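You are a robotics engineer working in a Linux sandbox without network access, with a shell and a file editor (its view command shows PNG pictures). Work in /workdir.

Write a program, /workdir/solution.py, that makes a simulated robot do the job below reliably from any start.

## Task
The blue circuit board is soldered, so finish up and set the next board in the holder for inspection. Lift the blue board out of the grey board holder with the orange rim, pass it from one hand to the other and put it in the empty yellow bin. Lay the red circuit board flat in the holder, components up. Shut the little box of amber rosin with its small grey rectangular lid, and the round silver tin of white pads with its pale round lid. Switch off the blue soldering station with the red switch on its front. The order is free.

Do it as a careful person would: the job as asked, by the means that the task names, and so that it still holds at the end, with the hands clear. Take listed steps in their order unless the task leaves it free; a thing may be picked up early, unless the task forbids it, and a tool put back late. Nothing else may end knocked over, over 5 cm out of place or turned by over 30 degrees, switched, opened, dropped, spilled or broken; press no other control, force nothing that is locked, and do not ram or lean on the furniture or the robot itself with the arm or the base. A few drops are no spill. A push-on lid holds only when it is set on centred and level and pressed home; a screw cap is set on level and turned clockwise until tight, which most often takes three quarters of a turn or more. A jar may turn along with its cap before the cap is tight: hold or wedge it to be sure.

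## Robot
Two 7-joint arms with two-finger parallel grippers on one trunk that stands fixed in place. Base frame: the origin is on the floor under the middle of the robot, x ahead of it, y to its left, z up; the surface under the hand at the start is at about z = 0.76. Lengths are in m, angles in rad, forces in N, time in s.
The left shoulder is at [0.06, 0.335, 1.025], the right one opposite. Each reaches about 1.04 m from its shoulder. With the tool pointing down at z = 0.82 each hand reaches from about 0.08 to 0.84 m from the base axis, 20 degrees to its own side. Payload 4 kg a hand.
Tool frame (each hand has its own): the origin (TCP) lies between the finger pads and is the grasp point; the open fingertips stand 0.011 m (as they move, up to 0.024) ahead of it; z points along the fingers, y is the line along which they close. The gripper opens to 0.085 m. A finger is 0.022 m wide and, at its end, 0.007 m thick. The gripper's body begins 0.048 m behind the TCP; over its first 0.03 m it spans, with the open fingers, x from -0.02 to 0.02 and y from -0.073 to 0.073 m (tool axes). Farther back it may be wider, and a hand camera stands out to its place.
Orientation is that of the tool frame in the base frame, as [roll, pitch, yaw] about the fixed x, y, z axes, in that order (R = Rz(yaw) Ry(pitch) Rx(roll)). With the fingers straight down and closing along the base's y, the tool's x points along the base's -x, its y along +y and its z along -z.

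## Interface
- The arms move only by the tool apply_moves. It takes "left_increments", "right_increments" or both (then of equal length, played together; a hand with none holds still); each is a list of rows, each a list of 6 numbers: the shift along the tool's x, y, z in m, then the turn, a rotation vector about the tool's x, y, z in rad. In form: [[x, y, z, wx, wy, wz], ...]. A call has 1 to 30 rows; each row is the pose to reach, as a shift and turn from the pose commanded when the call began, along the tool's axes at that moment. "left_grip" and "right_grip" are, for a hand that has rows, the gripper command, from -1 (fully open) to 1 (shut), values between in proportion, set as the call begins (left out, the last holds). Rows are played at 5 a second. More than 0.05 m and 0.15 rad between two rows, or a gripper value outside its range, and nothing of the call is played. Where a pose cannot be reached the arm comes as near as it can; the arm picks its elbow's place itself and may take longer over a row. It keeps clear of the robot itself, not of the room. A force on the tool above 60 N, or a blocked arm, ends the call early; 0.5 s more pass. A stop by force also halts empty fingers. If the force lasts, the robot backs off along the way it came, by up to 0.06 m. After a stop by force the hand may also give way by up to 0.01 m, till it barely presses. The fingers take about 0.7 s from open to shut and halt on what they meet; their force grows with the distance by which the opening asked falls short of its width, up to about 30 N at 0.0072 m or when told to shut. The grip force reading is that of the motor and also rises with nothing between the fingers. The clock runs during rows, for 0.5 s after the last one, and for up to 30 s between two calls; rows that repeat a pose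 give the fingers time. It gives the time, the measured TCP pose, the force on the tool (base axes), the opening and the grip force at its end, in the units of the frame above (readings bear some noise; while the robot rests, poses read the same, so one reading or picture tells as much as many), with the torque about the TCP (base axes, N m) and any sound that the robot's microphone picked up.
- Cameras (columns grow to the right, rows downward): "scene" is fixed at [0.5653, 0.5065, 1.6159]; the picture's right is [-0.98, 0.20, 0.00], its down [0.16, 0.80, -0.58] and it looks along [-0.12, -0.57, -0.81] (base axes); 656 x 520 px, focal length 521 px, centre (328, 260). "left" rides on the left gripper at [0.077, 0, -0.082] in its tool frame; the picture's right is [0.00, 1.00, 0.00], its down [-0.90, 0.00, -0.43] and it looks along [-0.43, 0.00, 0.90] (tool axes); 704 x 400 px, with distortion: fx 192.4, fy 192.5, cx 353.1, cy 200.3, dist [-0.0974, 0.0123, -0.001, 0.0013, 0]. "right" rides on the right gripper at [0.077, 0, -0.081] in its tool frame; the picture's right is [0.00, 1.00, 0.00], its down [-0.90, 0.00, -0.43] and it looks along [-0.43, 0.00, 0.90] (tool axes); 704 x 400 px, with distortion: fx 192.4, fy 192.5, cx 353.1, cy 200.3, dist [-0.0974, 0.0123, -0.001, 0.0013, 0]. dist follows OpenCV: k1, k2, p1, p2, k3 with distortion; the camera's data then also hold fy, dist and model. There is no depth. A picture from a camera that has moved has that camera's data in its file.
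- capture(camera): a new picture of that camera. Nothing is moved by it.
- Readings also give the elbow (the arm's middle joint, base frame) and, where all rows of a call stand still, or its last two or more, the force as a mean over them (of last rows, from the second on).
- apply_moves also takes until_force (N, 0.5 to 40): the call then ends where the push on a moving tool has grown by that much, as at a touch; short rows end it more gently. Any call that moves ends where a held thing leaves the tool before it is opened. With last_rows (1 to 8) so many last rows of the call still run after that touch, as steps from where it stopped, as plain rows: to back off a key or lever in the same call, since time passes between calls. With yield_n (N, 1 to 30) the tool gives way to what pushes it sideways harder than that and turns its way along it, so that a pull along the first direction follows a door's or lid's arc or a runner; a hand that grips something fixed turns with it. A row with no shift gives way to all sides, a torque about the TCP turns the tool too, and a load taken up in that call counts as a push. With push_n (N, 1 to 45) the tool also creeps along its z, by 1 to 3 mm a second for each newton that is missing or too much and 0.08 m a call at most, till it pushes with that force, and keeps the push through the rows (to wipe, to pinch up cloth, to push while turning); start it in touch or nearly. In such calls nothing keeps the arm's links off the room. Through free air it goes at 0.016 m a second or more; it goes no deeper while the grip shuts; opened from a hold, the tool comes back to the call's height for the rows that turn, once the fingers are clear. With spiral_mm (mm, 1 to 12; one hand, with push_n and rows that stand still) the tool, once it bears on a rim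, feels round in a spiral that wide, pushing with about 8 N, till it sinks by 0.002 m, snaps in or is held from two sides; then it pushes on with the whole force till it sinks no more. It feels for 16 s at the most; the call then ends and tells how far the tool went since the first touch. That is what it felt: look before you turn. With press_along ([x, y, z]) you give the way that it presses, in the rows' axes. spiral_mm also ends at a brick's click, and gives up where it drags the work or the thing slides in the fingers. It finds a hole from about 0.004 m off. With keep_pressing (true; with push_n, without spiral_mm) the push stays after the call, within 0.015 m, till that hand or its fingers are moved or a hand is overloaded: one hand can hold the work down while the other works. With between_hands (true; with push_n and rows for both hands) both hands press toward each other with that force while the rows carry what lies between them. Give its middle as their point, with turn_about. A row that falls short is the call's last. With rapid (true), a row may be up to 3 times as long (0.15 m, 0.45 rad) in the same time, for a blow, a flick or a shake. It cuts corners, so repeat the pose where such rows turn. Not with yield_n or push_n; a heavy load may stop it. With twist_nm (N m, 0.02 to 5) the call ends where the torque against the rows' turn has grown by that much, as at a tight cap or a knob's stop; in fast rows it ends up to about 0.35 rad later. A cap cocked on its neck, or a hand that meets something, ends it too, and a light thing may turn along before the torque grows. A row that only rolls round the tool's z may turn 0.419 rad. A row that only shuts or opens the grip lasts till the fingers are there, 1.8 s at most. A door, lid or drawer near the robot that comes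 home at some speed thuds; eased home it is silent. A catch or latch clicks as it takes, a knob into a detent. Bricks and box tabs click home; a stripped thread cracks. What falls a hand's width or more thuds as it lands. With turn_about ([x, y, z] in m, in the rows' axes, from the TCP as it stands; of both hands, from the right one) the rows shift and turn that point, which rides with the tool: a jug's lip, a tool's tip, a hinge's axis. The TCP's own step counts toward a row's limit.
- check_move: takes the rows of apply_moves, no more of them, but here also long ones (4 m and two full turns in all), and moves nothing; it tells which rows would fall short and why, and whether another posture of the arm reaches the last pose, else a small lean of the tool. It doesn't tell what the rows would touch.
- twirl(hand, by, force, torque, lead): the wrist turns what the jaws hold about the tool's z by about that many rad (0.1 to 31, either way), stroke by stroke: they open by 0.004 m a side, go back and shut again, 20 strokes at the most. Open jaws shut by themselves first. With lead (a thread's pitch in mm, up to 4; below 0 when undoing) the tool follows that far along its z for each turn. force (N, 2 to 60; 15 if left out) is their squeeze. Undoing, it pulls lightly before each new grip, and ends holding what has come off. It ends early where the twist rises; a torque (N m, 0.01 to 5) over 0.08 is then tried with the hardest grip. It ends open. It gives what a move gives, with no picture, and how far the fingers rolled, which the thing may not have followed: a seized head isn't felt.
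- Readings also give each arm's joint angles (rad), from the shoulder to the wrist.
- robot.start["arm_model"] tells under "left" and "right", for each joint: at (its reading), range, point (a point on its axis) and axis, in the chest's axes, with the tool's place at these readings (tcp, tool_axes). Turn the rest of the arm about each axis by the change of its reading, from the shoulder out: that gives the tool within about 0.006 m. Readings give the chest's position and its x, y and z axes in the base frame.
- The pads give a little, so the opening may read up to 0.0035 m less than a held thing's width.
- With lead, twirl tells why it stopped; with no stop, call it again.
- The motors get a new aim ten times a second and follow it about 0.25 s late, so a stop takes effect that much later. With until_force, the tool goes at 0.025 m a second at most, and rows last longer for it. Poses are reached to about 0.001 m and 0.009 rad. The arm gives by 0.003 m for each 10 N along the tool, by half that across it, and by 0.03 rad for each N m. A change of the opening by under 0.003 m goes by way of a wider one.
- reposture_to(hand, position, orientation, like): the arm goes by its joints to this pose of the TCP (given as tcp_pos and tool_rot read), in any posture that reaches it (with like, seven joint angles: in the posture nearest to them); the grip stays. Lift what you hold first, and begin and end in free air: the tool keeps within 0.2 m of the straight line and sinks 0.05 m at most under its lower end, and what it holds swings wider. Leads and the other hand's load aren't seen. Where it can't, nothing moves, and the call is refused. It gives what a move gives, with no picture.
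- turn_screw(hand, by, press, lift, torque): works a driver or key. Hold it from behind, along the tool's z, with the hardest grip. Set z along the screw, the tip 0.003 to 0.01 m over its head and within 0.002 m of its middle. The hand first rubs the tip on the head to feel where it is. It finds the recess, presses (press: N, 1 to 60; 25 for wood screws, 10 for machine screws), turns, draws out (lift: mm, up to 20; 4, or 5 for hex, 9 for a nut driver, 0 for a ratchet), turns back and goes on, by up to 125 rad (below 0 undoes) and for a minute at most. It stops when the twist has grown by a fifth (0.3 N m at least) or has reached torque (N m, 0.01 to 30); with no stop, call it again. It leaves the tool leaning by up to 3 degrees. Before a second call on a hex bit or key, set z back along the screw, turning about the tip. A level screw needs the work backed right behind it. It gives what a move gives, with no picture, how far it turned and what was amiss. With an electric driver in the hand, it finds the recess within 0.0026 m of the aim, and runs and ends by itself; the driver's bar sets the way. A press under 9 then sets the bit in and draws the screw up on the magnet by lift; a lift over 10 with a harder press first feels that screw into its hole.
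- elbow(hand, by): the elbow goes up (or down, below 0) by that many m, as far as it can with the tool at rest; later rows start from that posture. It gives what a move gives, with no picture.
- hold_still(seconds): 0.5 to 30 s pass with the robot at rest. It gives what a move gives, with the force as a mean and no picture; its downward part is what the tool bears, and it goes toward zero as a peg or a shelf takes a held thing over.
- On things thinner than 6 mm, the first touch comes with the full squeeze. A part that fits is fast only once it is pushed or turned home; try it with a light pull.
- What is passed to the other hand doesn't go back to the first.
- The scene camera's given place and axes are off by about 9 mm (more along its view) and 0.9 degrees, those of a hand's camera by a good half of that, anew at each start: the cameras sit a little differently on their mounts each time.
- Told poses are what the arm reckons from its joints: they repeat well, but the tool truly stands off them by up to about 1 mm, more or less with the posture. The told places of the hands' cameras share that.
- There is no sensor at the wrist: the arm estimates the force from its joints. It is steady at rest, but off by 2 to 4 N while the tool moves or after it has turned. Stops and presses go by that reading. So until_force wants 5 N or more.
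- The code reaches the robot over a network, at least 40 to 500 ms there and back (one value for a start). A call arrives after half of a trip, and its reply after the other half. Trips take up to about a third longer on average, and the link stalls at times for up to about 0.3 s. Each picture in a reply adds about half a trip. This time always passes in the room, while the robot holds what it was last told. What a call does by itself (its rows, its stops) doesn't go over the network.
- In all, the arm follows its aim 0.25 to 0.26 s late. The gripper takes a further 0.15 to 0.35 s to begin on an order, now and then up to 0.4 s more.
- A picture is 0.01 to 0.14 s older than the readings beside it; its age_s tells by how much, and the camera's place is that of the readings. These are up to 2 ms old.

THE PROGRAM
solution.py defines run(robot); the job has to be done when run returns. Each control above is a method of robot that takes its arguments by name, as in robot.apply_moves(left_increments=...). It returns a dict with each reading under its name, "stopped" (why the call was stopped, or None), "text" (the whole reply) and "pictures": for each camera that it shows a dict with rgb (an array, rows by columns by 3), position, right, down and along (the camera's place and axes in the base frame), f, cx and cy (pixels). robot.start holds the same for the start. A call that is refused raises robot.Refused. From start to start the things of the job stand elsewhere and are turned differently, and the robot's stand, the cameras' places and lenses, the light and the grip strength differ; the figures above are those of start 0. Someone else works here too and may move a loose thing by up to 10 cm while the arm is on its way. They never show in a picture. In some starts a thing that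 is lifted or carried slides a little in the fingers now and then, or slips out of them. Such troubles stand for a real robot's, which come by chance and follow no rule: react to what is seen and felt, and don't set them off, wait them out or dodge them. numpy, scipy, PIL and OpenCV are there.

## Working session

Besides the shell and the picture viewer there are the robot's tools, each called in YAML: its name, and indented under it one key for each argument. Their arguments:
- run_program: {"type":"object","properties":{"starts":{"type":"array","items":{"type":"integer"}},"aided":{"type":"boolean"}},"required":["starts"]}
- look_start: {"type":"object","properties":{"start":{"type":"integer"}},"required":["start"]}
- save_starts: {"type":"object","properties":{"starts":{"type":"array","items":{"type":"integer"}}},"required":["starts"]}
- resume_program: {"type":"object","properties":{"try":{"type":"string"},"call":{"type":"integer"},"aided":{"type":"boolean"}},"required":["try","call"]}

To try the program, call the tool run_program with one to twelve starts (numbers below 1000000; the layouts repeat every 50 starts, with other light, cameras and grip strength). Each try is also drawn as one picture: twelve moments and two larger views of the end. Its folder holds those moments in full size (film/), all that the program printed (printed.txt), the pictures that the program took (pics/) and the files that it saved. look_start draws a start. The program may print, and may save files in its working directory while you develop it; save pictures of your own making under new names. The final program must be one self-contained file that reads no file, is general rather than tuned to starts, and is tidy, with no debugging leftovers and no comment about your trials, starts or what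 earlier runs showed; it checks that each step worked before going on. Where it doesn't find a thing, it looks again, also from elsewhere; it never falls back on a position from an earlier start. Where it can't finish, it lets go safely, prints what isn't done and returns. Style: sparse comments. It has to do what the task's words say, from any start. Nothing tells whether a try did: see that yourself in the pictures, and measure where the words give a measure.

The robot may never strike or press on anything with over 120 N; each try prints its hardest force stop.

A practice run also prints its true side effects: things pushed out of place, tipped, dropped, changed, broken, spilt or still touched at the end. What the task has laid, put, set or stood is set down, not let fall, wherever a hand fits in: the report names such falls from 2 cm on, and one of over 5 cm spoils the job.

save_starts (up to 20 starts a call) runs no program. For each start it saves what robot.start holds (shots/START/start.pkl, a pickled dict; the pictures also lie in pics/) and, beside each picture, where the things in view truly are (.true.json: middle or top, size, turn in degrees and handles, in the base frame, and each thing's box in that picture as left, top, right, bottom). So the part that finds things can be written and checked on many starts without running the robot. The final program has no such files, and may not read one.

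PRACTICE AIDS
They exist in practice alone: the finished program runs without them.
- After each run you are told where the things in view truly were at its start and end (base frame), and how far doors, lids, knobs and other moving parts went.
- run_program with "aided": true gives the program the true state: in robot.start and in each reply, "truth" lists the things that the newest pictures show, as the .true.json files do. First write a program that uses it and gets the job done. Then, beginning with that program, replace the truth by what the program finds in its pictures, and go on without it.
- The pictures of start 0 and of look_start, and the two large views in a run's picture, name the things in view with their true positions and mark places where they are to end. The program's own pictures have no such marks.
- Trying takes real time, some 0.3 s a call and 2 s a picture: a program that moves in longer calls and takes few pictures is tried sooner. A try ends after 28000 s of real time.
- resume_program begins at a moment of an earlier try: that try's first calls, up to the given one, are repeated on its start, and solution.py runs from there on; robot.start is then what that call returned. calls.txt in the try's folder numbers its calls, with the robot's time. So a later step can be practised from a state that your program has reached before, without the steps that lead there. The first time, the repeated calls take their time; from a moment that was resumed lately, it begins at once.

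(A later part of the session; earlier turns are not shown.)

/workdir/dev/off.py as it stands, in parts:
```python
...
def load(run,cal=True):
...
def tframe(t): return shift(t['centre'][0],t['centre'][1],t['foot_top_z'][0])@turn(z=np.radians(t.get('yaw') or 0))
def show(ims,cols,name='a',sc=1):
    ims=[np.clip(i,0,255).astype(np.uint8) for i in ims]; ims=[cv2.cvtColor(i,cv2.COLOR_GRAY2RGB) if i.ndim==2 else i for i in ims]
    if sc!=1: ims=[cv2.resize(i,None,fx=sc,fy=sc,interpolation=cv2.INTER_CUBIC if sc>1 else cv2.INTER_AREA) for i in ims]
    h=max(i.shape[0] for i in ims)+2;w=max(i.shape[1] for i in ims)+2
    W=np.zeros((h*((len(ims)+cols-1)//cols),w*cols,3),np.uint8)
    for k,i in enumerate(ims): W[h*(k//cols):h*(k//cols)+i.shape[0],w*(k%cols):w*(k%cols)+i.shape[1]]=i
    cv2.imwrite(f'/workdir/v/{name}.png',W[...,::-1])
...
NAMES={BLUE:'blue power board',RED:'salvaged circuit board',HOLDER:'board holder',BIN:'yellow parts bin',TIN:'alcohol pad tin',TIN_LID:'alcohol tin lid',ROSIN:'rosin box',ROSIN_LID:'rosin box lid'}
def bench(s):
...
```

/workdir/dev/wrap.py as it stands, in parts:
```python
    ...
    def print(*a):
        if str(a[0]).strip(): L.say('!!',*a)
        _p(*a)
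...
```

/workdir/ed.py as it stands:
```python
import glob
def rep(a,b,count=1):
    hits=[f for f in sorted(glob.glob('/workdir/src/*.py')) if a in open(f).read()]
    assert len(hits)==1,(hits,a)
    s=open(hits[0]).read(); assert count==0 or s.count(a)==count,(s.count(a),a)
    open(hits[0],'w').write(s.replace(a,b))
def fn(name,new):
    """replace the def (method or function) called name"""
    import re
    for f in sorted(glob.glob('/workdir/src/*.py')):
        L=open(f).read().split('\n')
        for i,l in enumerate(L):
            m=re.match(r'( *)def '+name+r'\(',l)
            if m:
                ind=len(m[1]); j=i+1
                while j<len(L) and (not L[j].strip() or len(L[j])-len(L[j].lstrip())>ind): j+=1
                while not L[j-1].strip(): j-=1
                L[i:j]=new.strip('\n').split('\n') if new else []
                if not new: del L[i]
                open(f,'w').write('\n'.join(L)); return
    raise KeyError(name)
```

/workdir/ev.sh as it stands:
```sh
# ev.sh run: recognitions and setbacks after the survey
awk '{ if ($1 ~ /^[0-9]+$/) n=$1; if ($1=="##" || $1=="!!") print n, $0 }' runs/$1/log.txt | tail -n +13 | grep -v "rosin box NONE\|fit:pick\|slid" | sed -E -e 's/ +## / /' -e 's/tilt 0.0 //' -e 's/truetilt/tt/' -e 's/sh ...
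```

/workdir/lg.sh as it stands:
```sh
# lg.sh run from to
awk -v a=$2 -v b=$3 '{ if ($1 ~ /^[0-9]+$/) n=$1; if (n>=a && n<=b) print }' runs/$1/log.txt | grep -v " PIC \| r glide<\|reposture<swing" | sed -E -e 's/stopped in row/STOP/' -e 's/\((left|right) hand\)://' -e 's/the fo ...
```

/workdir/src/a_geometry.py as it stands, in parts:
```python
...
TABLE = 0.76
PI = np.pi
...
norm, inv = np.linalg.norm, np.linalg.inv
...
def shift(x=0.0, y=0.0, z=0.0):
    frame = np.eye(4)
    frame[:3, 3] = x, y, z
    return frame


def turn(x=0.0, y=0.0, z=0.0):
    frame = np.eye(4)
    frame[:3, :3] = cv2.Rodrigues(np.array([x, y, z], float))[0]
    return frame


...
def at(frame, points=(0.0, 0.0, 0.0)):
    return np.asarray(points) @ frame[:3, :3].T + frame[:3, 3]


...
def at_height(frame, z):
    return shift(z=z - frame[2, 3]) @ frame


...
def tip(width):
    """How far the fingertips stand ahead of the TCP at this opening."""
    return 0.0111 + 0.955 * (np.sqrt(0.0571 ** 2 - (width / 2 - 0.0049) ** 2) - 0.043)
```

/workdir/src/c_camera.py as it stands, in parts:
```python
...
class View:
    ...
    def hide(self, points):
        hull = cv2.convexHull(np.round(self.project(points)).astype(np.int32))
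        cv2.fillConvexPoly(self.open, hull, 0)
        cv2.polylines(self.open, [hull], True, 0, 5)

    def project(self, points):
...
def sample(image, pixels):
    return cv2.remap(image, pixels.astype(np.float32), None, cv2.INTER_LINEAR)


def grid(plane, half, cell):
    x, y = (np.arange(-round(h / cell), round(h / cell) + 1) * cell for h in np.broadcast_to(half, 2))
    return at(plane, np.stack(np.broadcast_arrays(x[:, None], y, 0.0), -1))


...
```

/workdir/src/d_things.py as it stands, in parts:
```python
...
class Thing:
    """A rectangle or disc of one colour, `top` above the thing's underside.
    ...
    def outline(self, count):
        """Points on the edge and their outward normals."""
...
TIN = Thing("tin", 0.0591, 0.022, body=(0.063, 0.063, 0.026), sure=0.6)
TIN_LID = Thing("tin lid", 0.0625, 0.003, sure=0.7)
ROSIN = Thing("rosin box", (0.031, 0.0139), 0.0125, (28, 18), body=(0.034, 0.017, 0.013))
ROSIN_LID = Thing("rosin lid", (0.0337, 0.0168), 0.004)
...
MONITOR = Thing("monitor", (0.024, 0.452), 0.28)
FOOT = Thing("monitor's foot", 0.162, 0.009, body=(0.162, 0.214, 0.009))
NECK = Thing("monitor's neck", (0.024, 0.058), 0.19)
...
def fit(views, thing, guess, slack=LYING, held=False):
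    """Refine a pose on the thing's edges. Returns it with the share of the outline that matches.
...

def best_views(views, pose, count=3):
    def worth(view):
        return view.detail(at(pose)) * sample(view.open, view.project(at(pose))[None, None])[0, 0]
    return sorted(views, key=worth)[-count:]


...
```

```bash
cd /workdir && sh lg.sh 026_start5 238 264 210; echo; sh lg.sh 026_start21 376 388 210; echo;  sh lg.sh 026_start30 295 312 210 | grep "press\|feel\|##"
```

```text
238 521s r move<pick<shut 641.2 -230.9 795.2 | 0.01 0.00 F -1.7 1.3 -0.9 w 34.0 q 0.2 0.9 0.0 1.3 0.0 1.0 -0.2
239 522s r move<carry<shut 641.4 -230.7 823.0 | 0.01 0.00 F -0.1 1.0 -1.5 w 34.0 q 0.2 0.9 0.0 1.2 0.0 1.0 -0.2
244 532s r move<carry<shut 743.3 -179.3 822.5 | 0.00 -1.57 F 0.9 -3.2 1.3 w 34.0 q 0.2 1.2 0.0 0.6 -0.0 1.4 -1.8
  ## slid [-0. -0.  0.] [ 1.9  0.  -0. ]
  ## held rosin lid 743.5 -181.7 799.9 yaw -0.1 tilt 0.1 ERR 0.5 -2.7 -0.1 yaw -0.1 tt 0 shares [0.44, 0.44, 0.44, 0.09, 0.0]
  ## fit:confirm rosin box 744.3 -205.9 760.0 yaw -179.7 tilt 0.0 ERR 1.3 -0.9 0.5 yaw 0.3 tt 0 shares [1.0]
246 533s r move<carry<shut 743.2 -179.3 822.4 | 0.00 -1.57 F 0.3 -3.0 1.4 w 34.0 q 0.2 1.2 0.0 0.6 -0.0 1.4 -1.8
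248 536s r move<carry<shut 743.7 -203.4 822.8 | 0.01 -1.56 F -1.6 -1.3 0.4 w 34.0 q 0.2 1.2 0.0 0.6 -0.0 1.4 -1.7
249 537s r move<settle<shut 744.2 -204.0 801.4 | 0.01 -1.56 F 1.3 -0.9 2.2 w 34.0 q 0.2 1.2 0.0 0.6 -0.0 1.3 -1.7
250 540s r feel<shut<shut_rosin 745.2 -203.9 796.8 | 0.01 -1.56 F 0.4 -1.3 -0.9 w 34.0 q 0.2 1.2 0.0 0.6 -0.0 1.3 -1.7 STOP 12  touch
251 542s r press<shut<shut_rosin 745.8 -203.0 794.8 | 0.01 -1.56 F -4.4 -0.4 15.3 w 34.0 q 0.2 1.2 0.0 0.6 -0.0 1.3 -1.7
252 544s r shut<shut_rosin 743.9 -202.4 807.6 | 0.01 -1.56 F -1.2 0.5 -1.7 w 34.0 q 0.2 1.2 0.0 0.6 -0.0 1.4 -1.7
!! shut the rosin box: the rosin lid did not snap home
253 545s r move<carry<shut 743.5 -202.8 822.0 | 0.01 -1.56 F -0.3 -0.3 -2.0 w 34.0 q 0.2 1.2 0.0 0.6 -0.0 1.4 -1.7
255 548s r move<carry<shut 743.6 -179.0 822.4 | 0.01 -1.56 F -0.9 0.2 -2.1 w 34.0 q 0.2 1.2 0.0 0.5 -0.0 1.4 -1.8
  ## slid [-0. -0.  0.] [-0.6 -0.   0. ]
  ## held rosin lid 743.7 -180.8 799.8 yaw 0.4 tilt 0.2 ERR 0.8 -2.8 -0.2 yaw 0.4 tt 0 shares [0.5, 0.47, 0.5, 0.09, 0.0]
  ## fit:confirm rosin box 743.3 -205.6 759.9 yaw 179.8 tilt 0.0 ERR 1.3 -0.6 0.4 yaw -0.2 tt 0 shares [1.0]
257 549s r move<carry<shut 743.6 -179.0 822.4 | 0.01 -1.56 F -1.4 0.0 -2.2 w 34.0 q 0.2 1.2 0.0 0.5 -0.0 1.4 -1.8
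259 552s r move<carry<shut 742.9 -203.4 822.7 | 0.01 -1.57 F -1.3 0.4 -1.8 w 34.0 q 0.2 1.2 0.0 0.6 -0.0 1.4 -1.7
260 553s r move<settle<shut 743.1 -203.4 800.9 | 0.01 -1.57 F -0.7 -1.2 -0.4 w 34.0 q 0.2 1.2 0.0 0.6 -0.0 1.3 -1.7
261 556s r feel<shut<shut_rosin 743.3 -203.7 796.3 | 0.01 -1.57 F 1.3 1.6 -0.1 w 34.0 q 0.2 1.2 0.0 0.6 -0.0 1.3 -1.7 STOP 11  touch
262 558s r press<shut<shut_rosin 744.9 -203.2 794.9 | 0.01 -1.57 F -3.8 -0.1 13.8 w 34.0 q 0.2 1.2 0.0 0.6 -0.0 1.3 -1.7
263 560s r shut<shut_rosin 743.5 -203.6 807.1 | 0.01 -1.57 F -0.6 -0.4 -1.6 w 34.0 q 0.2 1.2 0.0 0.6 -0.0 1.4 -1.7
!! shut the rosin box: the rosin lid did not snap home
264 561s r move<carry<shut 742.6 -204.1 822.8 | 0.01 -1.57 F -0.1 1.9 -1.6 w 34.0 q 0.2 1.2 0.0 0.6 -0.0 1.4 -1.7

376 868s r move<pick<shut 540.3 -229.7 796.7 | 0.01 -1.57 F -0.4 0.2 -1.1 w 16.9 q 0.2 0.7 0.0 1.7 -0.0 0.7 -1.7
377 870s r move<carry<shut 539.9 -229.9 825.1 | 0.01 -1.57 F -0.1 -1.1 -0.5 w 16.9 q 0.2 0.7 0.0 1.7 -0.0 0.8 -1.7
379 873s r move<carry<shut 650.1 -178.4 825.3 | 0.01 -1.57 F -0.2 -0.2 -2.0 w 16.9 q 0.3 0.9 0.0 1.2 -0.0 1.1 -1.8
  ## slid [-0. -0.  0.] [ 2.2  0.  -0. ]
  ## held rosin lid 650.0 -180.7 800.5 yaw 89.8 tilt 0.0 ERR 0.0 -1.7 -0.5 yaw -0.2 tt 0 shares [0.5, 0.5, 0.0, 0.39, 0.0]
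  ## fit:confirm rosin box 651.5 -202.0 760.0 yaw 90.1 tilt 0.0 ERR 0.5 1.0 0.5 yaw 0.1 tt 0 shares [1.0]
381 875s r move<carry<shut 650.1 -178.4 825.2 | 0.01 -1.57 F -0.3 -0.2 -2.0 w 16.9 q 0.3 0.9 0.0 1.2 -0.0 1.1 -1.8
383 877s r move<carry<shut 651.8 -199.4 824.8 | 0.01 -1.57 F 0.6 -1.1 -1.7 w 16.9 q 0.2 0.9 0.0 1.2 -0.0 1.1 -1.8
384 879s r move<settle<shut 651.8 -200.1 804.0 | 0.01 -1.57 F 0.5 -0.6 -1.8 w 16.9 q 0.2 0.9 0.0 1.2 -0.0 1.0 -1.8
385 882s r feel<shut<shut_rosin 652.1 -199.4 798.9 | -3.13 0.01 -1.57 F 0.3 1.4 -0.2 w 16.9 q 0.2 0.9 0.0 1.2 -0.0 1.0 -1.8 STOP 12  touch
386 884s r press<shut<shut_rosin 653.6 -199.0 796.5 | -3.13 0.01 -1.57 F -0.5 0.3 15.7 w 16.9 q 0.2 0.9 0.0 1.2 -0.0 1.0 -1.8
387 886s r shut<shut_rosin 651.8 -200.0 810.8 | -3.13 0.01 -1.57 F 0.5 1.3 1.1 w 16.9 q 0.2 0.9 0.0 1.2 -0.0 1.0 -1.8
!! shut the rosin box: the rosin lid did not snap home
388 888s r move<carry<shut 651.6 -199.9 824.8 | -3.13 0.01 -1.57 F 1.0 1.7 1.2 w 16.9 q 0.2 0.9 0.0 1.2 -0.0 1.1 -1.8

  ## fit:shut rosin lid 748.5 -211.6 773.1 yaw 178.5 tilt 0.0 ERR -0.5 -0.6 0.1 yaw -0.5 tt 0 shares [1.0]
  ## rec ashtray 773.1 -390.6 760.2 yaw 5.8 tilt 0.0  shares [0.88, 0.26, 0.2, 0.44, 0.51]
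```

```bash
cd /workdir && sh lg.sh 026_start9 194 204 190; sh lg.sh 026_start9 264 282 330
```

```text
  ## rec rosin box 863.4 -194.1 760.0 yaw 85.8 tilt 0.0 ERR 1.4 -0.1 0.5 yaw 0.8 tt 0 shares [1.0, 0.27]
196 414s r move<glide<peer 680.8 -24.2 809.2 | 3.13 -1.15 -0.08 F 1.3 -0.2 -2.2 w 18.1 q 0.2 1.4 -1.0 1.7 -0.7 -1.6 0.9
198 428s r move<glide<rake 721.5 -226.9 793.9 | 3.13 -1.16 0.07 F 0.3 -0.2 -3.1 w 18.1 q -0.3 1.3 -0.8 2.0 -0.2 -1.2 0.8
199 430s r move<rake<fetch_rosin 743.5 -225.2 793.8 | -1.07 0.07 F 1.1 -0.5 -2.8 w 18.1 q -0.3 1.3 -0.8 1.9 -0.3 -1.1 0.9
200 433s r move<rake<fetch_rosin 740.5 -191.9 794.0 | -1.07 0.07 F 1.0 -1.8 -1.9 w 18.1 q -0.3 1.3 -0.8 1.9 -0.4 -1.1 0.9
201 435s r move<rake<fetch_rosin 741.2 -205.7 793.8 | -1.07 0.07 F 2.0 -0.4 -2.0 w 18.1 q -0.3 1.3 -0.8 1.9 -0.4 -1.1 0.9
202 437s r move<rake<fetch_rosin 720.4 -207.2 793.9 | 3.13 -1.16 0.08 F 1.4 -1.6 -0.9 w 18.1 q -0.3 1.3 -0.8 2.0 -0.2 -1.3 0.8
204 443s r move<glide<peer 599.3 -152.7 809.8 | -1.15 -0.08 F 2.6 -0.1 -1.8 w 18.1 q 0.0 1.4 -0.9 2.2 -0.6 -1.8 0.7
264 569s r grip<scoop<borrow_driver 625.0 34.8 781.1 | -1.15 1.43 F -0.8 -0.4 0.6 w 18.1 q -0.4 1.6 -1.2 1.5 0.1 0.3 1.6
265 571s r move<scoop<borrow_driver 623.6 23.5 789.8 | -1.15 1.43 F 0.5 1.5 -0.6 w 18.1 q -0.4 1.6 -1.2 1.5 0.1 0.3 1.6
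268 582s r move<glide<rake 721.9 -228.0 793.9 | -1.16 0.07 F 1.0 -2.1 -0.6 w 18.1 q -0.5 1.6 -1.2 2.0 -0.1 -1.3 1.3
269 584s r move<rake<fetch_rosin 743.6 -226.5 793.8 | -1.07 0.07 F 0.6 -0.9 1.4 w 11.1 q -0.5 1.6 -1.2 1.9 -0.3 -1.2 1.4
270 585s r move<rake<fetch_rosin 743.9 -224.7 796.1 | -1.08 0.07 F 0.2 -1.1 1.0 w 0.0 q -0.5 1.6 -1.2 1.9 -0.3 -1.2 1.4 STOP 2  the held thing left the tool; the commanded pose is now the measured one
!! shut the rosin box: the right hand did not arrive (STOP 2  the held thing left the tool; the commanded pose is now the measured one)
!! shut the rosin box: there is no room to take the screwdriver
271 587s r move<rise<survey 684.4 -229.0 808.4 | -1.08 0.07 F -0.3 0.8 0.1 w 0.0 q -0.5 1.6 -1.3 2.1 -0.3 -1.4 1.3
272 589s r rise<survey<whereabouts 683.6 -229.0 890.3 | -1.08 0.07 F 1.0 0.1 0.1 w 0.0 q -0.5 1.4 -1.4 2.1 -0.5 -1.4 1.4
273 591s r grip<survey<whereabouts 683.5 -229.1 890.0 | -1.08 0.07 F 1.3 0.1 -0.5 w 84.7 q -0.5 1.4 -1.4 2.1 -0.5 -1.4 1.4
274 593s r move<swing<survey 650.3 -203.3 891.6 | 2.65 -0.82 0.69 F 1.7 -1.0 -0.5 w 84.7 q -0.5 1.2 -1.4 2.1 -0.8 -1.3 1.7
275 594s r move<swing<survey 617.2 -177.5 893.3 | 2.52 -0.50 1.05 F 0.7 0.3 -0.1 w 84.7 q -0.4 1.0 -1.3 2.1 -1.1 -1.2 2.2
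276 596s r move<swing<survey 583.7 -152.0 894.5 | 2.55 -0.19 1.36 F 1.6 -0.2 -1.0 w 84.7 q -0.3 1.0 -1.3 2.0 -1.4 -1.2 2.7
277 598s r move<swing<survey 559.8 -133.7 895.1 | 2.64 -0.02 1.59 F 2.8 0.2 -0.2 w 84.7 q -0.3 1.0 -1.4 1.9 -1.6 -1.2 3.1 right hand out of reach, approached as far as the arm can: row 4 (row 4: joint 7 at its end (1 is at the shoul
278 598s r move<swing<survey 559.8 -133.8 895.0 | 2.64 -0.02 1.59 F 1.9 0.5 -0.8 w 84.7 q -0.3 1.0 -1.4 1.9 -1.6 -1.2 3.1 right hand out of reach, approached as far as the arm can: row 1 (row 1: joint 7 at its end (1 is at the shoul
!! shut the rosin box: the right hand did not arrive (out of reach)
279 600s r grip<survey<whereabouts 559.8 -133.8 895.0 | 2.64 -0.02 1.59 F 2.0 0.2 -0.8 w 84.7 q -0.3 1.0 -1.4 1.9 -1.6 -1.2 3.1
280 600s r move<swing<survey 559.8 -133.8 895.0 | 2.64 -0.02 1.59 F 2.0 0.6 -0.2 w 84.7 q -0.3 1.0 -1.4 1.9 -1.6 -1.2 3.1 right hand out of reach, approached as far as the arm can: row 1 (row 1: joint 7 at its end (1 is at the shoul
281 601s r move<swing<survey 559.8 -133.8 895.0 | 2.64 -0.02 1.59 F 1.6 0.1 0.2 w 84.7 q -0.3 1.0 -1.4 1.9 -1.6 -1.2 3.1 right hand out of reach, approached as far as the arm can: row 1 (row 1: joint 7 at its end (1 is at the shoul
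!! shut the rosin box: the right hand did not arrive (out of reach)
282 602s r grip<survey<whereabouts 559.8 -133.8 895.0 | 2.64 -0.02 1.59 F 1.9 -0.5 0.5 w 84.7 q -0.3 1.0 -1.4 1.9 -1.6 -1.2 3.1
```

```bash
cd /workdir && cat > dev/t12.py <<'E'
exec(open('/workdir/dev/off.py').read())
g=lambda im:255*(np.clip(im,0,255)/255)**.65
ims=[]
for run in sys.argv[1:]:
    V=load('runs/'+run)
    v=[v for v in V if 'confirm<shut<shut_rosin' in v.who][0]
    t=v.s['truth']['rosin box lid']; P=tframe(t)
    im=cv2.resize(g(v.rgb[180:290,293:413]),None,fx=4,fy=4,interpolation=cv2.INTER_CUBIC).clip(0,255).astype(np.uint8).copy()
    for p in v.project(at(P@shift(z=ROSIN_LID.top),ROSIN_LID.outline(32)[0])): cv2.circle(im,tuple(np.round((p-(293,180)+.5)*4-.5).astype(int)),1,(255,0,0),-1)
    ims.append(im)
show(ims,3)
E
python3 dev/t12.py 026_start5 026_start21 026_start30 026_start38 018_start26 025_start21
```

```text
(no output)
```

View /workdir/v/a.png

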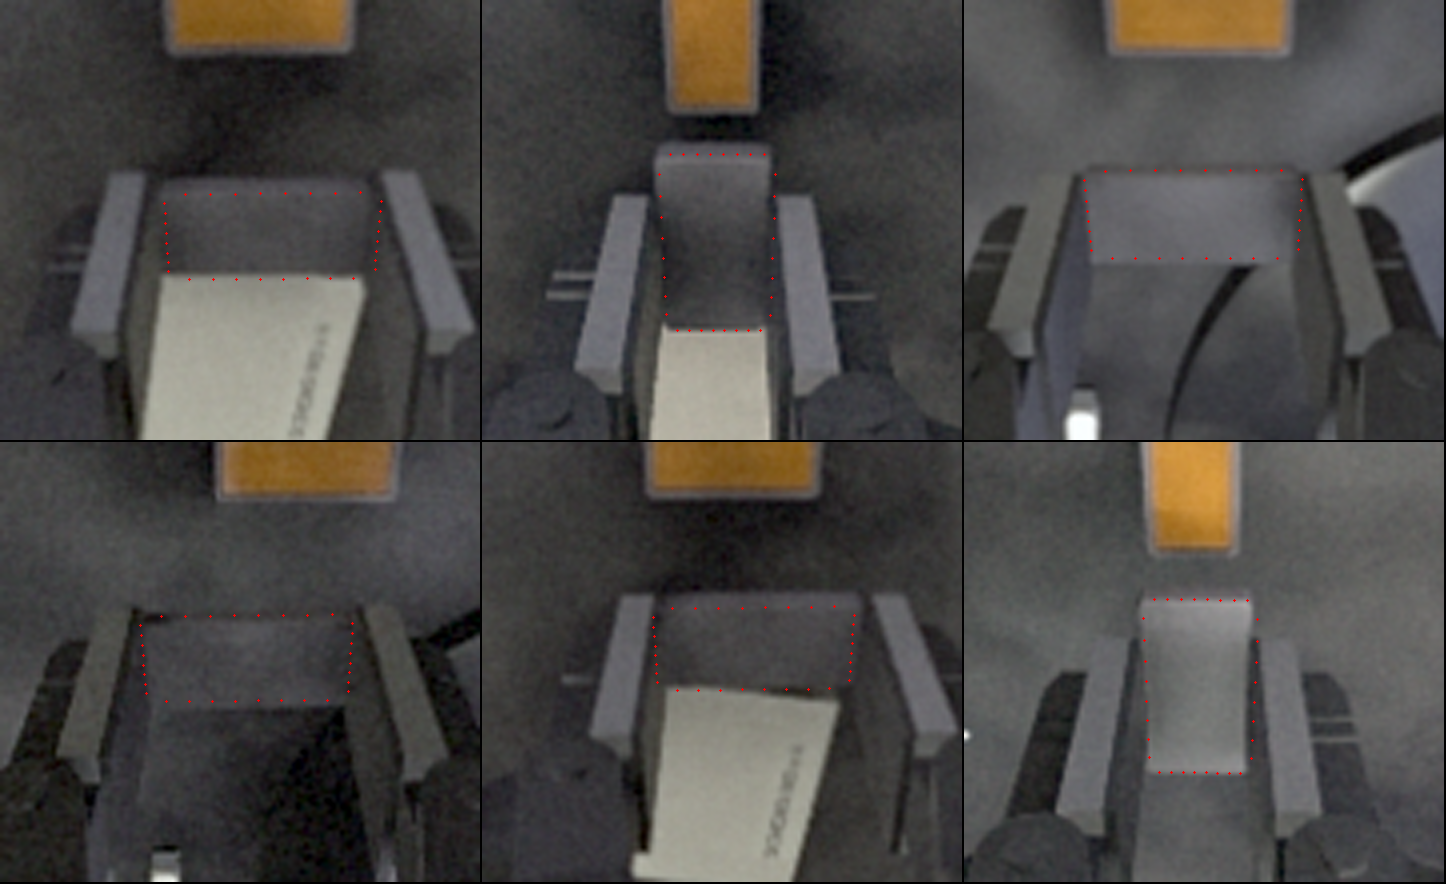

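```bash
cd /workdir && sh lg.sh 026_start21 194 202 150; sh ev.sh 026_start21 | sed -n 6,22p; python3 - <<'E'
exec(open('/workdir/dev/off.py').read())
for run in ('026_start21','026_start9','025_start21','026_start30'):
    V=load('runs/'+run); o=[]
    for v in V:
        t=v.s['truth'].get('cross screwdriver')
        if t and t['centre'][2]>0.775: o.append('%d:%s %s'%(v.n,(at(inv(v.tool),t['centre'])*1000).round().astype(int),round(1000*(t['foot_top_z'][1]-t['foot_top_z'][0]))))
    print(run,' '.join(o[::3]))
E
```

```text
195 436s r move<glide<peer 679.9 -25.7 810.6 | -3.13 -1.15 -0.09 F -0.2 0.3 -0.3 w 17.9 q 0.2 1.4 -1.0 1.7 -0.7 -1.6 0.9
198 447s r move<glide<rake 714.5 -245.9 793.6 | -3.13 -1.16 0.26 F -0.9 0.7 0.7 w 17.9 q -0.5 1.3 -0.8 2.0 0.1 -1.0 0.8
199 449s r move<rake<fetch_rosin 735.7 -239.8 793.9 | -1.07 0.27 F 0.7 0.2 1.2 w 17.9 q -0.5 1.2 -0.7 1.9 -0.1 -0.8 0.8
200 451s r move<rake<fetch_rosin 729.4 -217.1 793.1 | -1.07 0.27 F 1.0 1.7 0.0 w 17.9 q -0.4 1.2 -0.8 1.9 -0.1 -0.9 0.8
201 452s r move<rake<fetch_rosin 730.4 -221.2 793.1 | -1.07 0.27 F 0.4 3.0 0.8 w 17.9 q -0.4 1.2 -0.8 1.9 -0.1 -0.9 0.8
202 455s r move<rake<fetch_rosin 709.6 -226.7 793.1 | -1.16 0.27 F 1.0 1.4 0.9 w 17.9 q -0.5 1.3 -0.8 2.0 0.1 -1.0 0.8
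172 rec rosin box 853.7 -248.7 760.0 yaw 166.0 ERR -0.3 0.3 0.5 yaw -1.0 tt 0 1.0
193 rec rosin box 849.6 -193.3 759.9 yaw 14.2 ERR -0.4 0.7 0.4 yaw 0.2 tt 0 1.0
214 rec rosin box 849.5 -193.4 760.0 yaw 13.5 ERR -0.5 0.6 0.5 yaw -0.5 tt 0 1.0
216 !! shut the rosin box: the rosin box did not follow the screwdriver
242 rec rosin box 849.5 -193.6 760.0 yaw 14.4 ERR -0.5 0.4 0.5 yaw 0.4 tt 0 1.0
255 rec screwdriver 629.6 77.1 760.1 yaw 82.5 ERR -3.4 -31.9 0.1 yaw 0.5 tt 0 0.75
259 rec screwdriver 629.2 78.5 760.1 yaw 82.4 ERR -3.8 -30.5 0.1 yaw 0.4 tt 0 0.84
284 rec rosin box 844.2 -173.2 760.1 yaw 15.7 ERR 0.2 0.8 0.6 yaw 0.7 tt 0 1.0
298 rec rosin box 793.3 -219.5 760.0 yaw -2.8 ERR 0.3 1.5 0.5 yaw 0.2 tt 0 1.0
310 rec rosin box 775.0 -160.7 760.1 yaw 16.9 ERR -1.0 0.3 0.6 yaw -0.1 tt 0 1.0
322 rec rosin box 742.2 -108.9 760.0 yaw 33.2 ERR 0.2 0.1 0.5 yaw 0.2 tt 0 1.0
343 rec rosin box 742.6 -108.6 759.9 yaw 32.1 ERR 0.6 0.4 0.4 yaw -0.9 tt 0 1.0
347 rec rosin box 741.7 -108.7 760.1 yaw 32.2 ERR -0.3 0.3 0.6 yaw -0.8 tt 0 0.97
368 rec rosin lid 540.5 -229.7 759.9 yaw 89.9 ERR 0.5 0.3 -0.1 yaw -0.1 tt 0 1.0
380 held rosin lid 650.0 -180.7 800.5 yaw 89.8 ERR 0.0 -1.7 -0.5 yaw -0.2 tt 0 0.5
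380 fit:confirm rosin box 651.5 -202.0 760.0 yaw 90.1 ERR 0.5 1.0 0.5 yaw 0.1 tt 0 1.0
387 !! shut the rosin box: the rosin lid did not snap home
026_start21 163:[21  0 72] 23 172:[22 -1 72] 23 190:[21  0 72] 24 208:[21  0 73] 22 275:[19  0 74] 16 284:[19  0 74] 16 307:[20  0 74] 19 322:[20  0 73] 18
026_start9 164:[22  0 74] 21 173:[22  0 74] 21 191:[21  0 75] 21 208:[21  0 74] 21
025_start21 148:[20  0 75] 20 157:[20 -1 75] 20 175:[21  0 75] 19 193:[19 -1 75] 19 210:[20  0 75] 18 225:[20  0 76] 19 314:[15 -1 66] 16
026_start30 161:[19  0 77] 16 170:[19  0 77] 16 187:[18  0 78] 17 204:[19  0 78] 17 225:[19  0 77] 17
```

```bash
cd /workdir && cat dev/t9.py; sh lg.sh 026_start21 152 161 150
```

```text
exec(open('/workdir/dev/off.py').read())
def bench2(s):
    J=bench(s); J.places[MONITOR]=m=J.o@shift(.804,-.169,.81)@turn(z=-.08)@shift(.012,-.224)
    J.places[FOOT]=at_height(m @ shift(-0.029), TABLE); J.places[ASHTRAY]=J.o@shift(.72,-.361,TABLE)
    J.places[CARTON]=J.o@shift(.699,-.17,TABLE)@turn(z=np.radians(82)); J.places[DRIVER]=J.o@shift(.683,.06,TABLE)@turn(z=np.radians(82))@shift(-.03)
    J.places[NECK]=at_height(m @ shift(0.024), TABLE)
    J.places[RED]=J.places[BLUE]
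    return J
def dry(J,h,f):
    M=J.monitor_corner()
    def play(rows,*a,**k): h.aim=rows[-1]
    h.play=play; h.move=lambda g,*a,**k:play([g])
    st=lambda *p:J.skimming(h,M@down((*p,0),PI,-1.15))
    h.aim=shift(z=.008)@backed(J.places[DRIVER]@inv(h.held),.012); J.glide(h,f[0]); h.aim=f[-1]
    for p in ((-0.15, -0.05), (-0.14, 0.04),(0.02, 0.085), (0.07, 0.085),(-.08,.085)): J.glide(h,st(*p)); assert h.reaches(h.aim),p
    J.glide(h,f[0]); J.glide(h,shift(z=.008)@J.places[DRIVER]@inv(h.held))
if __name__=='__main__':
  for s in (5,12,38,30,9,21):
    J=bench2(s); h=J.right; M=J.monitor_corner(); t=time.time()
    def desc(w): return w and 'head %.0f tilt %.2f open %.0f w %.0f'%(np.degrees(bearing(w[0][:,2])),tilt_of(w[0]@FLIP),w[2]*1000,w[3]*1000)
    if at(inv(M)@J.places[ROSIN])[1]<-float(sys.argv[2]): J.places[ASHTRAY]=M@shift(-.058,-.198-float(sys.argv[1]))
    w=J.slanted_grip(h,ROSIN); d=J.slanted_grip(h,DRIVER)
    print(s,at(inv(M)@J.places[ROSIN]).round(3)[:2],desc(w),'| driver',d is not None,'%.1fs'%(time.time()-t))
    if not w:
        h.load,h.held=DRIVER,d[1]; h.readings['right_width']=.018
        for k in range(10):
            t=time.time()
            try: f=J.stroke(h)
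            except Setback as e: print('   ',e); break
            dry(J,h,f)
            tp=at(f[1]@h.held,DRIVER_TIP); ax=(f[0]@h.held)[:3,0]; over=(tp-at(J.places[ROSIN]))@ax
            J.places[ROSIN]=shift(*at(f[3]-f[1])+at(J.places[ROSIN]))@turn(z=bearing(ax)); w=J.slanted_grip(h,ROSIN,.006)
            print('    yaw %.0f over %.0f slant %.2f ->'%(np.degrees(bearing(ax)+.08),over*1000,-(f[1]@h.held)[2,0]),at(inv(M)@J.places[ROSIN]).round(3)[:2],'tip',at(inv(M)@f[2]@h.held,DRIVER_TIP).round(3)[:2],desc(w),'%.1fs'%(time.time()-t))
            if w: break
154 332s r move<glide<rake 686.0 -280.0 803.8 | -1.09 -0.28 F -2.0 -0.1 -1.0 w 17.9 q -0.4 1.6 -1.3 2.0 -0.4 -1.7 1.2
155 334s r move<rake<fetch_rosin 707.5 -283.8 803.6 | -3.13 -1.00 -0.28 F -1.2 3.4 1.4 w 17.9 q -0.4 1.6 -1.3 1.9 -0.5 -1.6 1.3
156 336s r move<rake<fetch_rosin 708.1 -284.5 801.6 | -1.00 -0.28 F -0.3 4.6 1.1 w 17.9 q -0.4 1.6 -1.3 1.9 -0.5 -1.6 1.3
157 340s r move<rake<fetch_rosin 726.6 -223.6 800.5 | 3.13 -1.00 -0.28 F -0.8 -1.1 1.0 w 17.9 q -0.3 1.6 -1.3 1.8 -0.6 -1.7 1.3
158 341s r move<rake<fetch_rosin 726.7 -223.2 801.6 | -3.13 -1.00 -0.29 F -0.6 -0.5 0.7 w 17.9 q -0.3 1.6 -1.3 1.8 -0.6 -1.6 1.3
159 343s r move<rake<fetch_rosin 724.9 -229.0 801.4 | -3.13 -1.00 -0.29 F -1.1 1.2 1.0 w 17.9 q -0.3 1.6 -1.3 1.8 -0.6 -1.6 1.3
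160 345s r move<rake<fetch_rosin 703.4 -222.6 803.3 | -3.13 -1.08 -0.28 F -2.1 1.0 2.3 w 17.9 q -0.3 1.6 -1.3 1.9 -0.5 -1.7 1.2
```

```bash
cd /workdir && python3 - <<'E'
from ed import *
rep('''FOOT = Thing("monitor's foot", 0.162, 0.009, body=(0.162, 0.214, 0.009))''','''FOOT = Thing("monitor's foot", 0.162, 0.0105, body=(0.162, 0.214, 0.0105))''')
rep('''def best_views(views''','''def slid(view, lid, held):
    """A held lid's pose after any slide along the pads. In the hand's shade it may be paler or darker than the bench."""
    points, normals = lid.outline(64)
    ahead = normals @ held[0, :3]
    rims = [(points[side] + (0, 0, z), normals[side]) for side, z in ((ahead < -0.7, lid.top), (ahead > 0.7, lid.top), (ahead > 0.7, 0))]
    shade = np.log(view.rgb + 8)

    def contrast(x):
        steps = [np.diff(sample(shade, view.project(at(view.tool @ shift(x) @ held, [rim - 0.0007 * out, rim + 0.0007 * out]))), axis=0)
                 for rim, out in rims]
        return np.log1p(norm([np.median(step, axis=(0, 1)) for step in steps], axis=1) / 0.06) @ (2, 1, 1) - 60 * abs(x)
    return shift(max(np.arange(-40, 41) * 0.00025, key=contrast)) @ held


def best_views(views''')
E
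python3 dev/t9.py .08 .1 2>&1 | cut -c1-110
cat > dev/t13.py <<'E'
exec(open('/workdir/dev/off.py').read())
for run in sorted(glob.glob('runs/0*')):
    if int(run[5:8])<int(sys.argv[1]) or not os.path.exists(run+'/shots.pkl'): continue
    try: V=load(run)
    except Exception as e: continue
    o=[]
    for key,L in(('confirm<shut<shut_rosin',ROSIN_LID),('confirm<shut<shut_tin',TIN_LID)):
        for v in [v for v in V if key in v.who][:2]:
            if NAMES[L] not in v.s['truth']: continue
            P=inv(v.tool)@tframe(v.s['truth'][NAMES[L]]); P[1,3]=0; P[2,3]=tip(v.width)
            o.append(L.name[:3]+' '+' '.join('%.1f'%(1000*(slid(v,L,shift(d)@P)-P)[0,3]) for d in(0,.004,-.004)))
    if o: print(run,' | '.join(o))
E
python3 dev/t13.py 9
```

```text
5 [ 0.073 -0.065] None | driver True 0.6s
    yaw -37 over 28 slant 0.15 -> [ 0.055 -0.089] tip [ 0.083 -0.098] None 7.1s
    yaw -3 over 23 slant 0.08 -> [ 0.057 -0.044] tip [ 0.08  -0.055] None 6.9s
    yaw -37 over 28 slant 0.15 -> [ 0.03 -0.08] tip [ 0.058 -0.089] None 6.6s
    yaw 3 over 28 slant 0.15 -> [ 0.028 -0.035] tip [ 0.056 -0.044] None 6.0s
    yaw -40 over 28 slant 0.15 -> [ 0.009 -0.058] tip [ 0.036 -0.068] None 6.6s
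    yaw 14 over 28 slant 0.11 -> [ 0.001 -0.029] tip [ 0.031 -0.032] head 10 tilt 0.85 open 29 w 17 5.1s
12 [ 0.065 -0.059] None | driver True 0.5s
    yaw -49 over 28 slant 0.15 -> [ 0.042 -0.079] tip [ 0.068 -0.093] None 8.2s
    yaw 0 over 28 slant 0.15 -> [ 0.042 -0.034] tip [ 0.07  -0.044] None 5.3s
    yaw -49 over 28 slant 0.15 -> [-0.003 -0.073] tip [ 0.023 -0.088] head -30 tilt 0.85 open 42 w 17 6.5s
38 [ 0.071 -0.023] None | driver True 0.9s
    yaw -34 over 28 slant 0.15 -> [ 0.037 -0.073] tip [ 0.066 -0.08 ] None 6.4s
    yaw 3 over 28 slant 0.15 -> [ 0.035 -0.028] tip [ 0.063 -0.037] None 5.8s
    yaw -37 over 28 slant 0.15 -> [ 0.017 -0.052] tip [ 0.045 -0.061] None 7.2s
    yaw 11 over 28 slant 0.15 -> [ 0.011 -0.022] tip [ 0.04  -0.027] None 6.2s
    yaw -40 over 28 slant 0.15 -> [-0.002 -0.038] tip [ 0.026 -0.048] head -45 tilt 0.95 open 29 w 17 7.6s
30 [ 0.105 -0.116] None | driver True 3.0s
    yaw 9 over 23 slant 0.15 -> [ 0.096 -0.057] tip [ 0.121 -0.063] None 7.5s
    yaw -34 over 28 slant 0.15 -> [ 0.071 -0.094] tip [ 0.1   -0.101] None 6.4s
    yaw 17 over 19 slant 0.13 -> [ 0.053 -0.036] tip [ 0.074 -0.04 ] None 5.8s
    yaw -37 over 28 slant 0.15 -> [ 0.026 -0.072] tip [ 0.054 -0.081] None 7.3s
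    yaw 20 over 28 slant 0.13 -> [ 0.006 -0.016] tip [ 0.035 -0.016] head 10 tilt 0.85 open 32 w 17 5.8s
9 [ 0.107 -0.173] None | driver True 2.7s
    yaw -9 over 10 slant 0.13 -> [ 0.116 -0.114] tip [ 0.124 -0.125] None 7.8s
    yaw 11 over 19 slant 0.11 -> [ 0.104 -0.055] tip [ 0.125 -0.061] None 7.1s
    yaw -43 over 28 slant 0.15 -> [ 0.063 -0.099] tip [ 0.09  -0.111] None 6.4s
    yaw -3 over 28 slant 0.13 -> [ 0.066 -0.039] tip [ 0.094 -0.05 ] None 5.6s
    yaw -46 over 28 slant 0.15 -> [ 0.023 -0.081] tip [ 0.05  -0.094] None 6.4s
    yaw 29 over 10 slant 0.13 -> [-0.006 -0.028] tip [ 0.008 -0.032] head 24 tilt 0.95 open 29 w 17 5.7s
21 [ 0.101 -0.183] None | driver True 0.8s
    yaw -11 over 10 slant 0.13 -> [ 0.113 -0.124] tip [ 0.12  -0.136] None 6.4s
    yaw 3 over 23 slant 0.15 -> [ 0.11  -0.064] tip [ 0.133 -0.073] None 7.6s
    yaw -34 over 23 slant 0.08 -> [ 0.093 -0.089] tip [ 0.117 -0.093] None 9.6s
    yaw 17 over 23 slant 0.15 -> [ 0.079 -0.046] tip [ 0.104 -0.048] None 7.0s
    yaw -46 over 28 slant 0.15 -> [ 0.036 -0.087] tip [ 0.063 -0.1  ] None 6.8s
    yaw 23 over 10 slant 0.13 -> [ 0.013 -0.032] tip [ 0.026 -0.037] None 5.1s
    yaw 37 over 28 slant 0.15 -> [-0.014  0.004] tip [0.014 0.013] head -57 tilt 0.75 open 46 w 34 4.2s
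runs/011_start0 ros -0.2 -0.3 -0.5 | tin 0.8 0.7 0.7
runs/012_start1 tin 0.8 0.7 0.7
runs/012_start19 ros 1.0 1.0 1.0
runs/012_start2 ros 1.7 1.7 1.7 | tin -0.5 -0.5 -0.5
runs/012_start33 ros 0.5 0.5 0.5 | tin 0.2 0.3 0.3
runs/012_start4 ros 2.3 2.3 2.3 | tin -0.5 -0.5 -0.5 | tin -0.3 -0.3 -0.3
runs/012_start8 ros -1.2 -1.3 -1.3 | tin 0.2 0.3 0.3
runs/014_start1 ros -1.5 -1.5 -1.5 | tin 0.8 0.7 0.7
runs/014_start19 ros 0.5 0.5 0.5 | tin -2.0 -2.0 -2.0
runs/014_start33 ros 1.0 1.0 1.0 | tin -0.8 -0.7 -0.7
runs/018_start26 ros 0.5 0.5 0.5
runs/020_start12 ros 0.5 0.5 0.5
runs/025_start21 ros -0.2 -0.3 -0.3
runs/025_start9 ros 1.0 1.0 1.0 | ros 1.0 1.0 1.0
runs/026_start21 ros -0.2 -0.3 -0.3 | ros 0.0 0.0 0.0
runs/026_start30 ros -0.5 -0.5 -0.5
runs/026_start38 ros -1.3 -1.3 -1.3 | ros -1.0 -1.0 -1.0
runs/026_start5 ros 0.2 0.3 0.3 | ros 0.2 0.5 0.3
```

```bash
cd /workdir && cat > dev/t13.py <<'E'
exec(open('/workdir/dev/off.py').read())
for run in sorted(glob.glob('runs/0*')):
    if int(run[5:8])<int(sys.argv[1]) or not os.path.exists(run+'/shots.pkl'): continue
    try: V=load(run)
    except Exception as e: continue
    o=[]
    for key,L,B in(('confirm<shut<shut_rosin',ROSIN_LID,ROSIN),('confirm<shut<shut_tin',TIN_LID,TIN)):
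        for v in [v for v in V if key in v.who][:1]:
            if NAMES[L] not in v.s['truth']: continue
            P=inv(v.tool)@tframe(v.s['truth'][NAMES[L]]); ey=-P[1,3]; P[1,3]=0; P[2,3]=tip(v.width)
            H=slid(v,L,P); Q=at_height(tframe(v.s['truth'][NAMES[B]]),TABLE); v.hide(at(v.tool@H,L.hull))
            b=at(inv(v.tool)@(fit([v],B,Q)[0]-Q))
            o.append(L.name[:3]+' lid %.1f rel x %.1f y %.1f'%(1000*(H-P)[0,3],1000*((H-P)[0,3]-b[0]),1000*(ey-b[1])))
    if o: print(run,' | '.join(o))
E
python3 dev/t13.py 9
```

```text
runs/011_start0 ros lid -0.2 rel x -0.1 y 0.3 | tin lid 0.8 rel x 0.4 y -0.3
runs/012_start1 tin lid 0.8 rel x 0.3 y 0.9
runs/012_start19 ros lid 1.0 rel x 0.3 y -1.7
runs/012_start2 ros lid 1.7 rel x 0.6 y -0.1 | tin lid -0.5 rel x -0.4 y -1.6
runs/012_start33 ros lid 0.5 rel x 0.8 y 2.5 | tin lid 0.2 rel x 1.0 y -0.0
runs/012_start4 ros lid 2.3 rel x -0.1 y 0.1 | tin lid -0.5 rel x 0.1 y -0.2
runs/012_start8 ros lid -1.2 rel x 0.2 y -0.6 | tin lid 0.2 rel x -1.4 y 0.9
runs/014_start1 ros lid -1.5 rel x -0.1 y -0.6 | tin lid 0.8 rel x 0.2 y -0.1
runs/014_start19 ros lid 0.5 rel x 0.2 y 1.4 | tin lid -2.0 rel x -0.3 y 0.5
runs/014_start33 ros lid 1.0 rel x 1.0 y 1.4 | tin lid -0.8 rel x -0.3 y 0.0
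runs/018_start26 ros lid 0.5 rel x -1.4 y -1.3
runs/020_start12 ros lid 0.5 rel x -0.1 y 1.3
runs/025_start21 ros lid -0.2 rel x -0.2 y 0.6
runs/025_start9 ros lid 1.0 rel x 0.2 y 0.5
runs/026_start21 ros lid -0.2 rel x 0.6 y 0.3
runs/026_start30 ros lid -0.5 rel x 0.7 y 1.3
runs/026_start38 ros lid -1.3 rel x 0.6 y 0.7
runs/026_start5 ros lid 0.2 rel x -0.7 y 1.0
```

```bash
cd /workdir && cat > dev/t13.py <<'E'
exec(open('/workdir/dev/off.py').read())
def sym(v,L):
    w=v.width
    pts=grid(v.tool@shift(0.011,0,tip(w)-0.012)@turn(y=PI/2),(0.01,w/2+0.013),0.00025)
    e=abs(ndimage.gaussian_filter1d(np.log(sample(v.rgb,v.project(pts))+8).mean((0,2)),2,order=1))**.5; e-=e.mean()
    c=np.convolve(e,e); n=len(e)-1
    return (np.argmax(c[n-24:n+25])-24)*0.000125
def side(view,lid,held):
    points, normals = lid.outline(64); ahead = normals @ held[1, :3]
    rims = [(points[side] + (0, 0, z), normals[side]) for side, z in ((ahead < -0.7, lid.top), (ahead > 0.7, lid.top))]
    shade = np.log(view.rgb + 8)
    def contrast(x):
        steps = [np.diff(sample(shade, view.project(at(view.tool @ shift(0,x) @ held, [rim - 0.0007 * out, rim + 0.0007 * out]))), axis=0) for rim, out in rims]
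        return np.log1p(norm([np.median(step, axis=(0, 1)) for step in steps], axis=1) / 0.06).sum()
    return max(np.arange(-12, 13) * 0.00025, key=contrast)
for run in sorted(glob.glob('runs/0*')):
    if int(run[5:8])<int(sys.argv[1]) or not os.path.exists(run+'/shots.pkl'): continue
    try: V=load(run)
    except Exception as e: continue
    o=[]
    for key,L,B in(('confirm<shut<shut_rosin',ROSIN_LID,ROSIN),('confirm<shut<shut_tin',TIN_LID,TIN)):
        for v in [v for v in V if key in v.who][:1]:
            if NAMES[L] not in v.s['truth']: continue
            P=inv(v.tool)@tframe(v.s['truth'][NAMES[L]]); ey=-P[1,3]; P[1,3]=0; P[2,3]=tip(v.width)
            H=slid(v,L,P); Q=at_height(tframe(v.s['truth'][NAMES[B]]),TABLE); v.hide(at(v.tool@H,L.hull))
            b=at(inv(v.tool)@(fit([v],B,Q)[0]-Q))
            o.append(L.name[:3]+' off %.1f box %.1f rel y %.1f sym %.1f side %.1f'%(-ey*1000,b[1]*1000,*(1000*(ey-b[1]+d) for d in (0,sym(v,L),side(v,L,H)))))
    if o: print(run,' | '.join(o))
E
python3 dev/t13.py 9
```

```text
runs/011_start0 ros off 0.3 box -0.6 rel y 0.3 sym -0.2 side -0.5 | tin off -0.5 box 0.8 rel y -0.3 sym 0.2 side 0.2
runs/012_start1 tin off -0.2 box -0.7 rel y 0.9 sym 0.3 side 0.2
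runs/012_start19 ros off 0.6 box 1.0 rel y -1.7 sym -0.3 side -4.4
runs/012_start2 ros off -0.1 box 0.2 rel y -0.1 sym -0.1 side -0.1 | tin off 0.5 box 1.1 rel y -1.6 sym -0.3 side 0.6
runs/012_start33 ros off -1.3 box -1.2 rel y 2.5 sym 1.0 side 0.7 | tin off -0.3 box 0.3 rel y -0.0 sym 0.1 side 0.2
runs/012_start4 ros off -0.3 box 0.2 rel y 0.1 sym 0.6 side 0.6 | tin off 0.4 box -0.1 rel y -0.2 sym 0.5 side 0.5
runs/012_start8 ros off 0.3 box 0.2 rel y -0.6 sym 0.2 side 0.4 | tin off -0.0 box -0.9 rel y 0.9 sym -0.1 side -0.4
runs/014_start1 ros off 0.4 box 0.2 rel y -0.6 sym 0.2 side 0.4 | tin off 0.4 box -0.3 rel y -0.1 sym -0.2 side -0.3
runs/014_start19 ros off 0.2 box -1.6 rel y 1.4 sym 0.7 side 0.7 | tin off -0.7 box 0.1 rel y 0.5 sym 0.0 side -0.2
runs/014_start33 ros off -0.1 box -1.3 rel y 1.4 sym 0.3 side 0.6 | tin off -0.4 box 0.4 rel y 0.0 sym -0.2 side 0.0
runs/018_start26 ros off -0.2 box 1.5 rel y -1.3 sym -0.0 side -3.3
runs/020_start12 ros off 0.2 box -1.4 rel y 1.3 sym 0.0 side 0.5
runs/025_start21 ros off 0.1 box -0.7 rel y 0.6 sym -0.1 side -0.1
runs/025_start9 ros off -0.0 box -0.5 rel y 0.5 sym 0.3 side 0.3
runs/026_start21 ros off 0.2 box -0.5 rel y 0.3 sym -0.2 side -1.0
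runs/026_start30 ros off -0.3 box -1.0 rel y 1.3 sym 0.7 side 0.6
runs/026_start38 ros off -0.3 box -0.4 rel y 0.7 sym 0.5 side 0.5
runs/026_start5 ros off 0.3 box -1.3 rel y 1.0 sym -0.2 side -0.5
```

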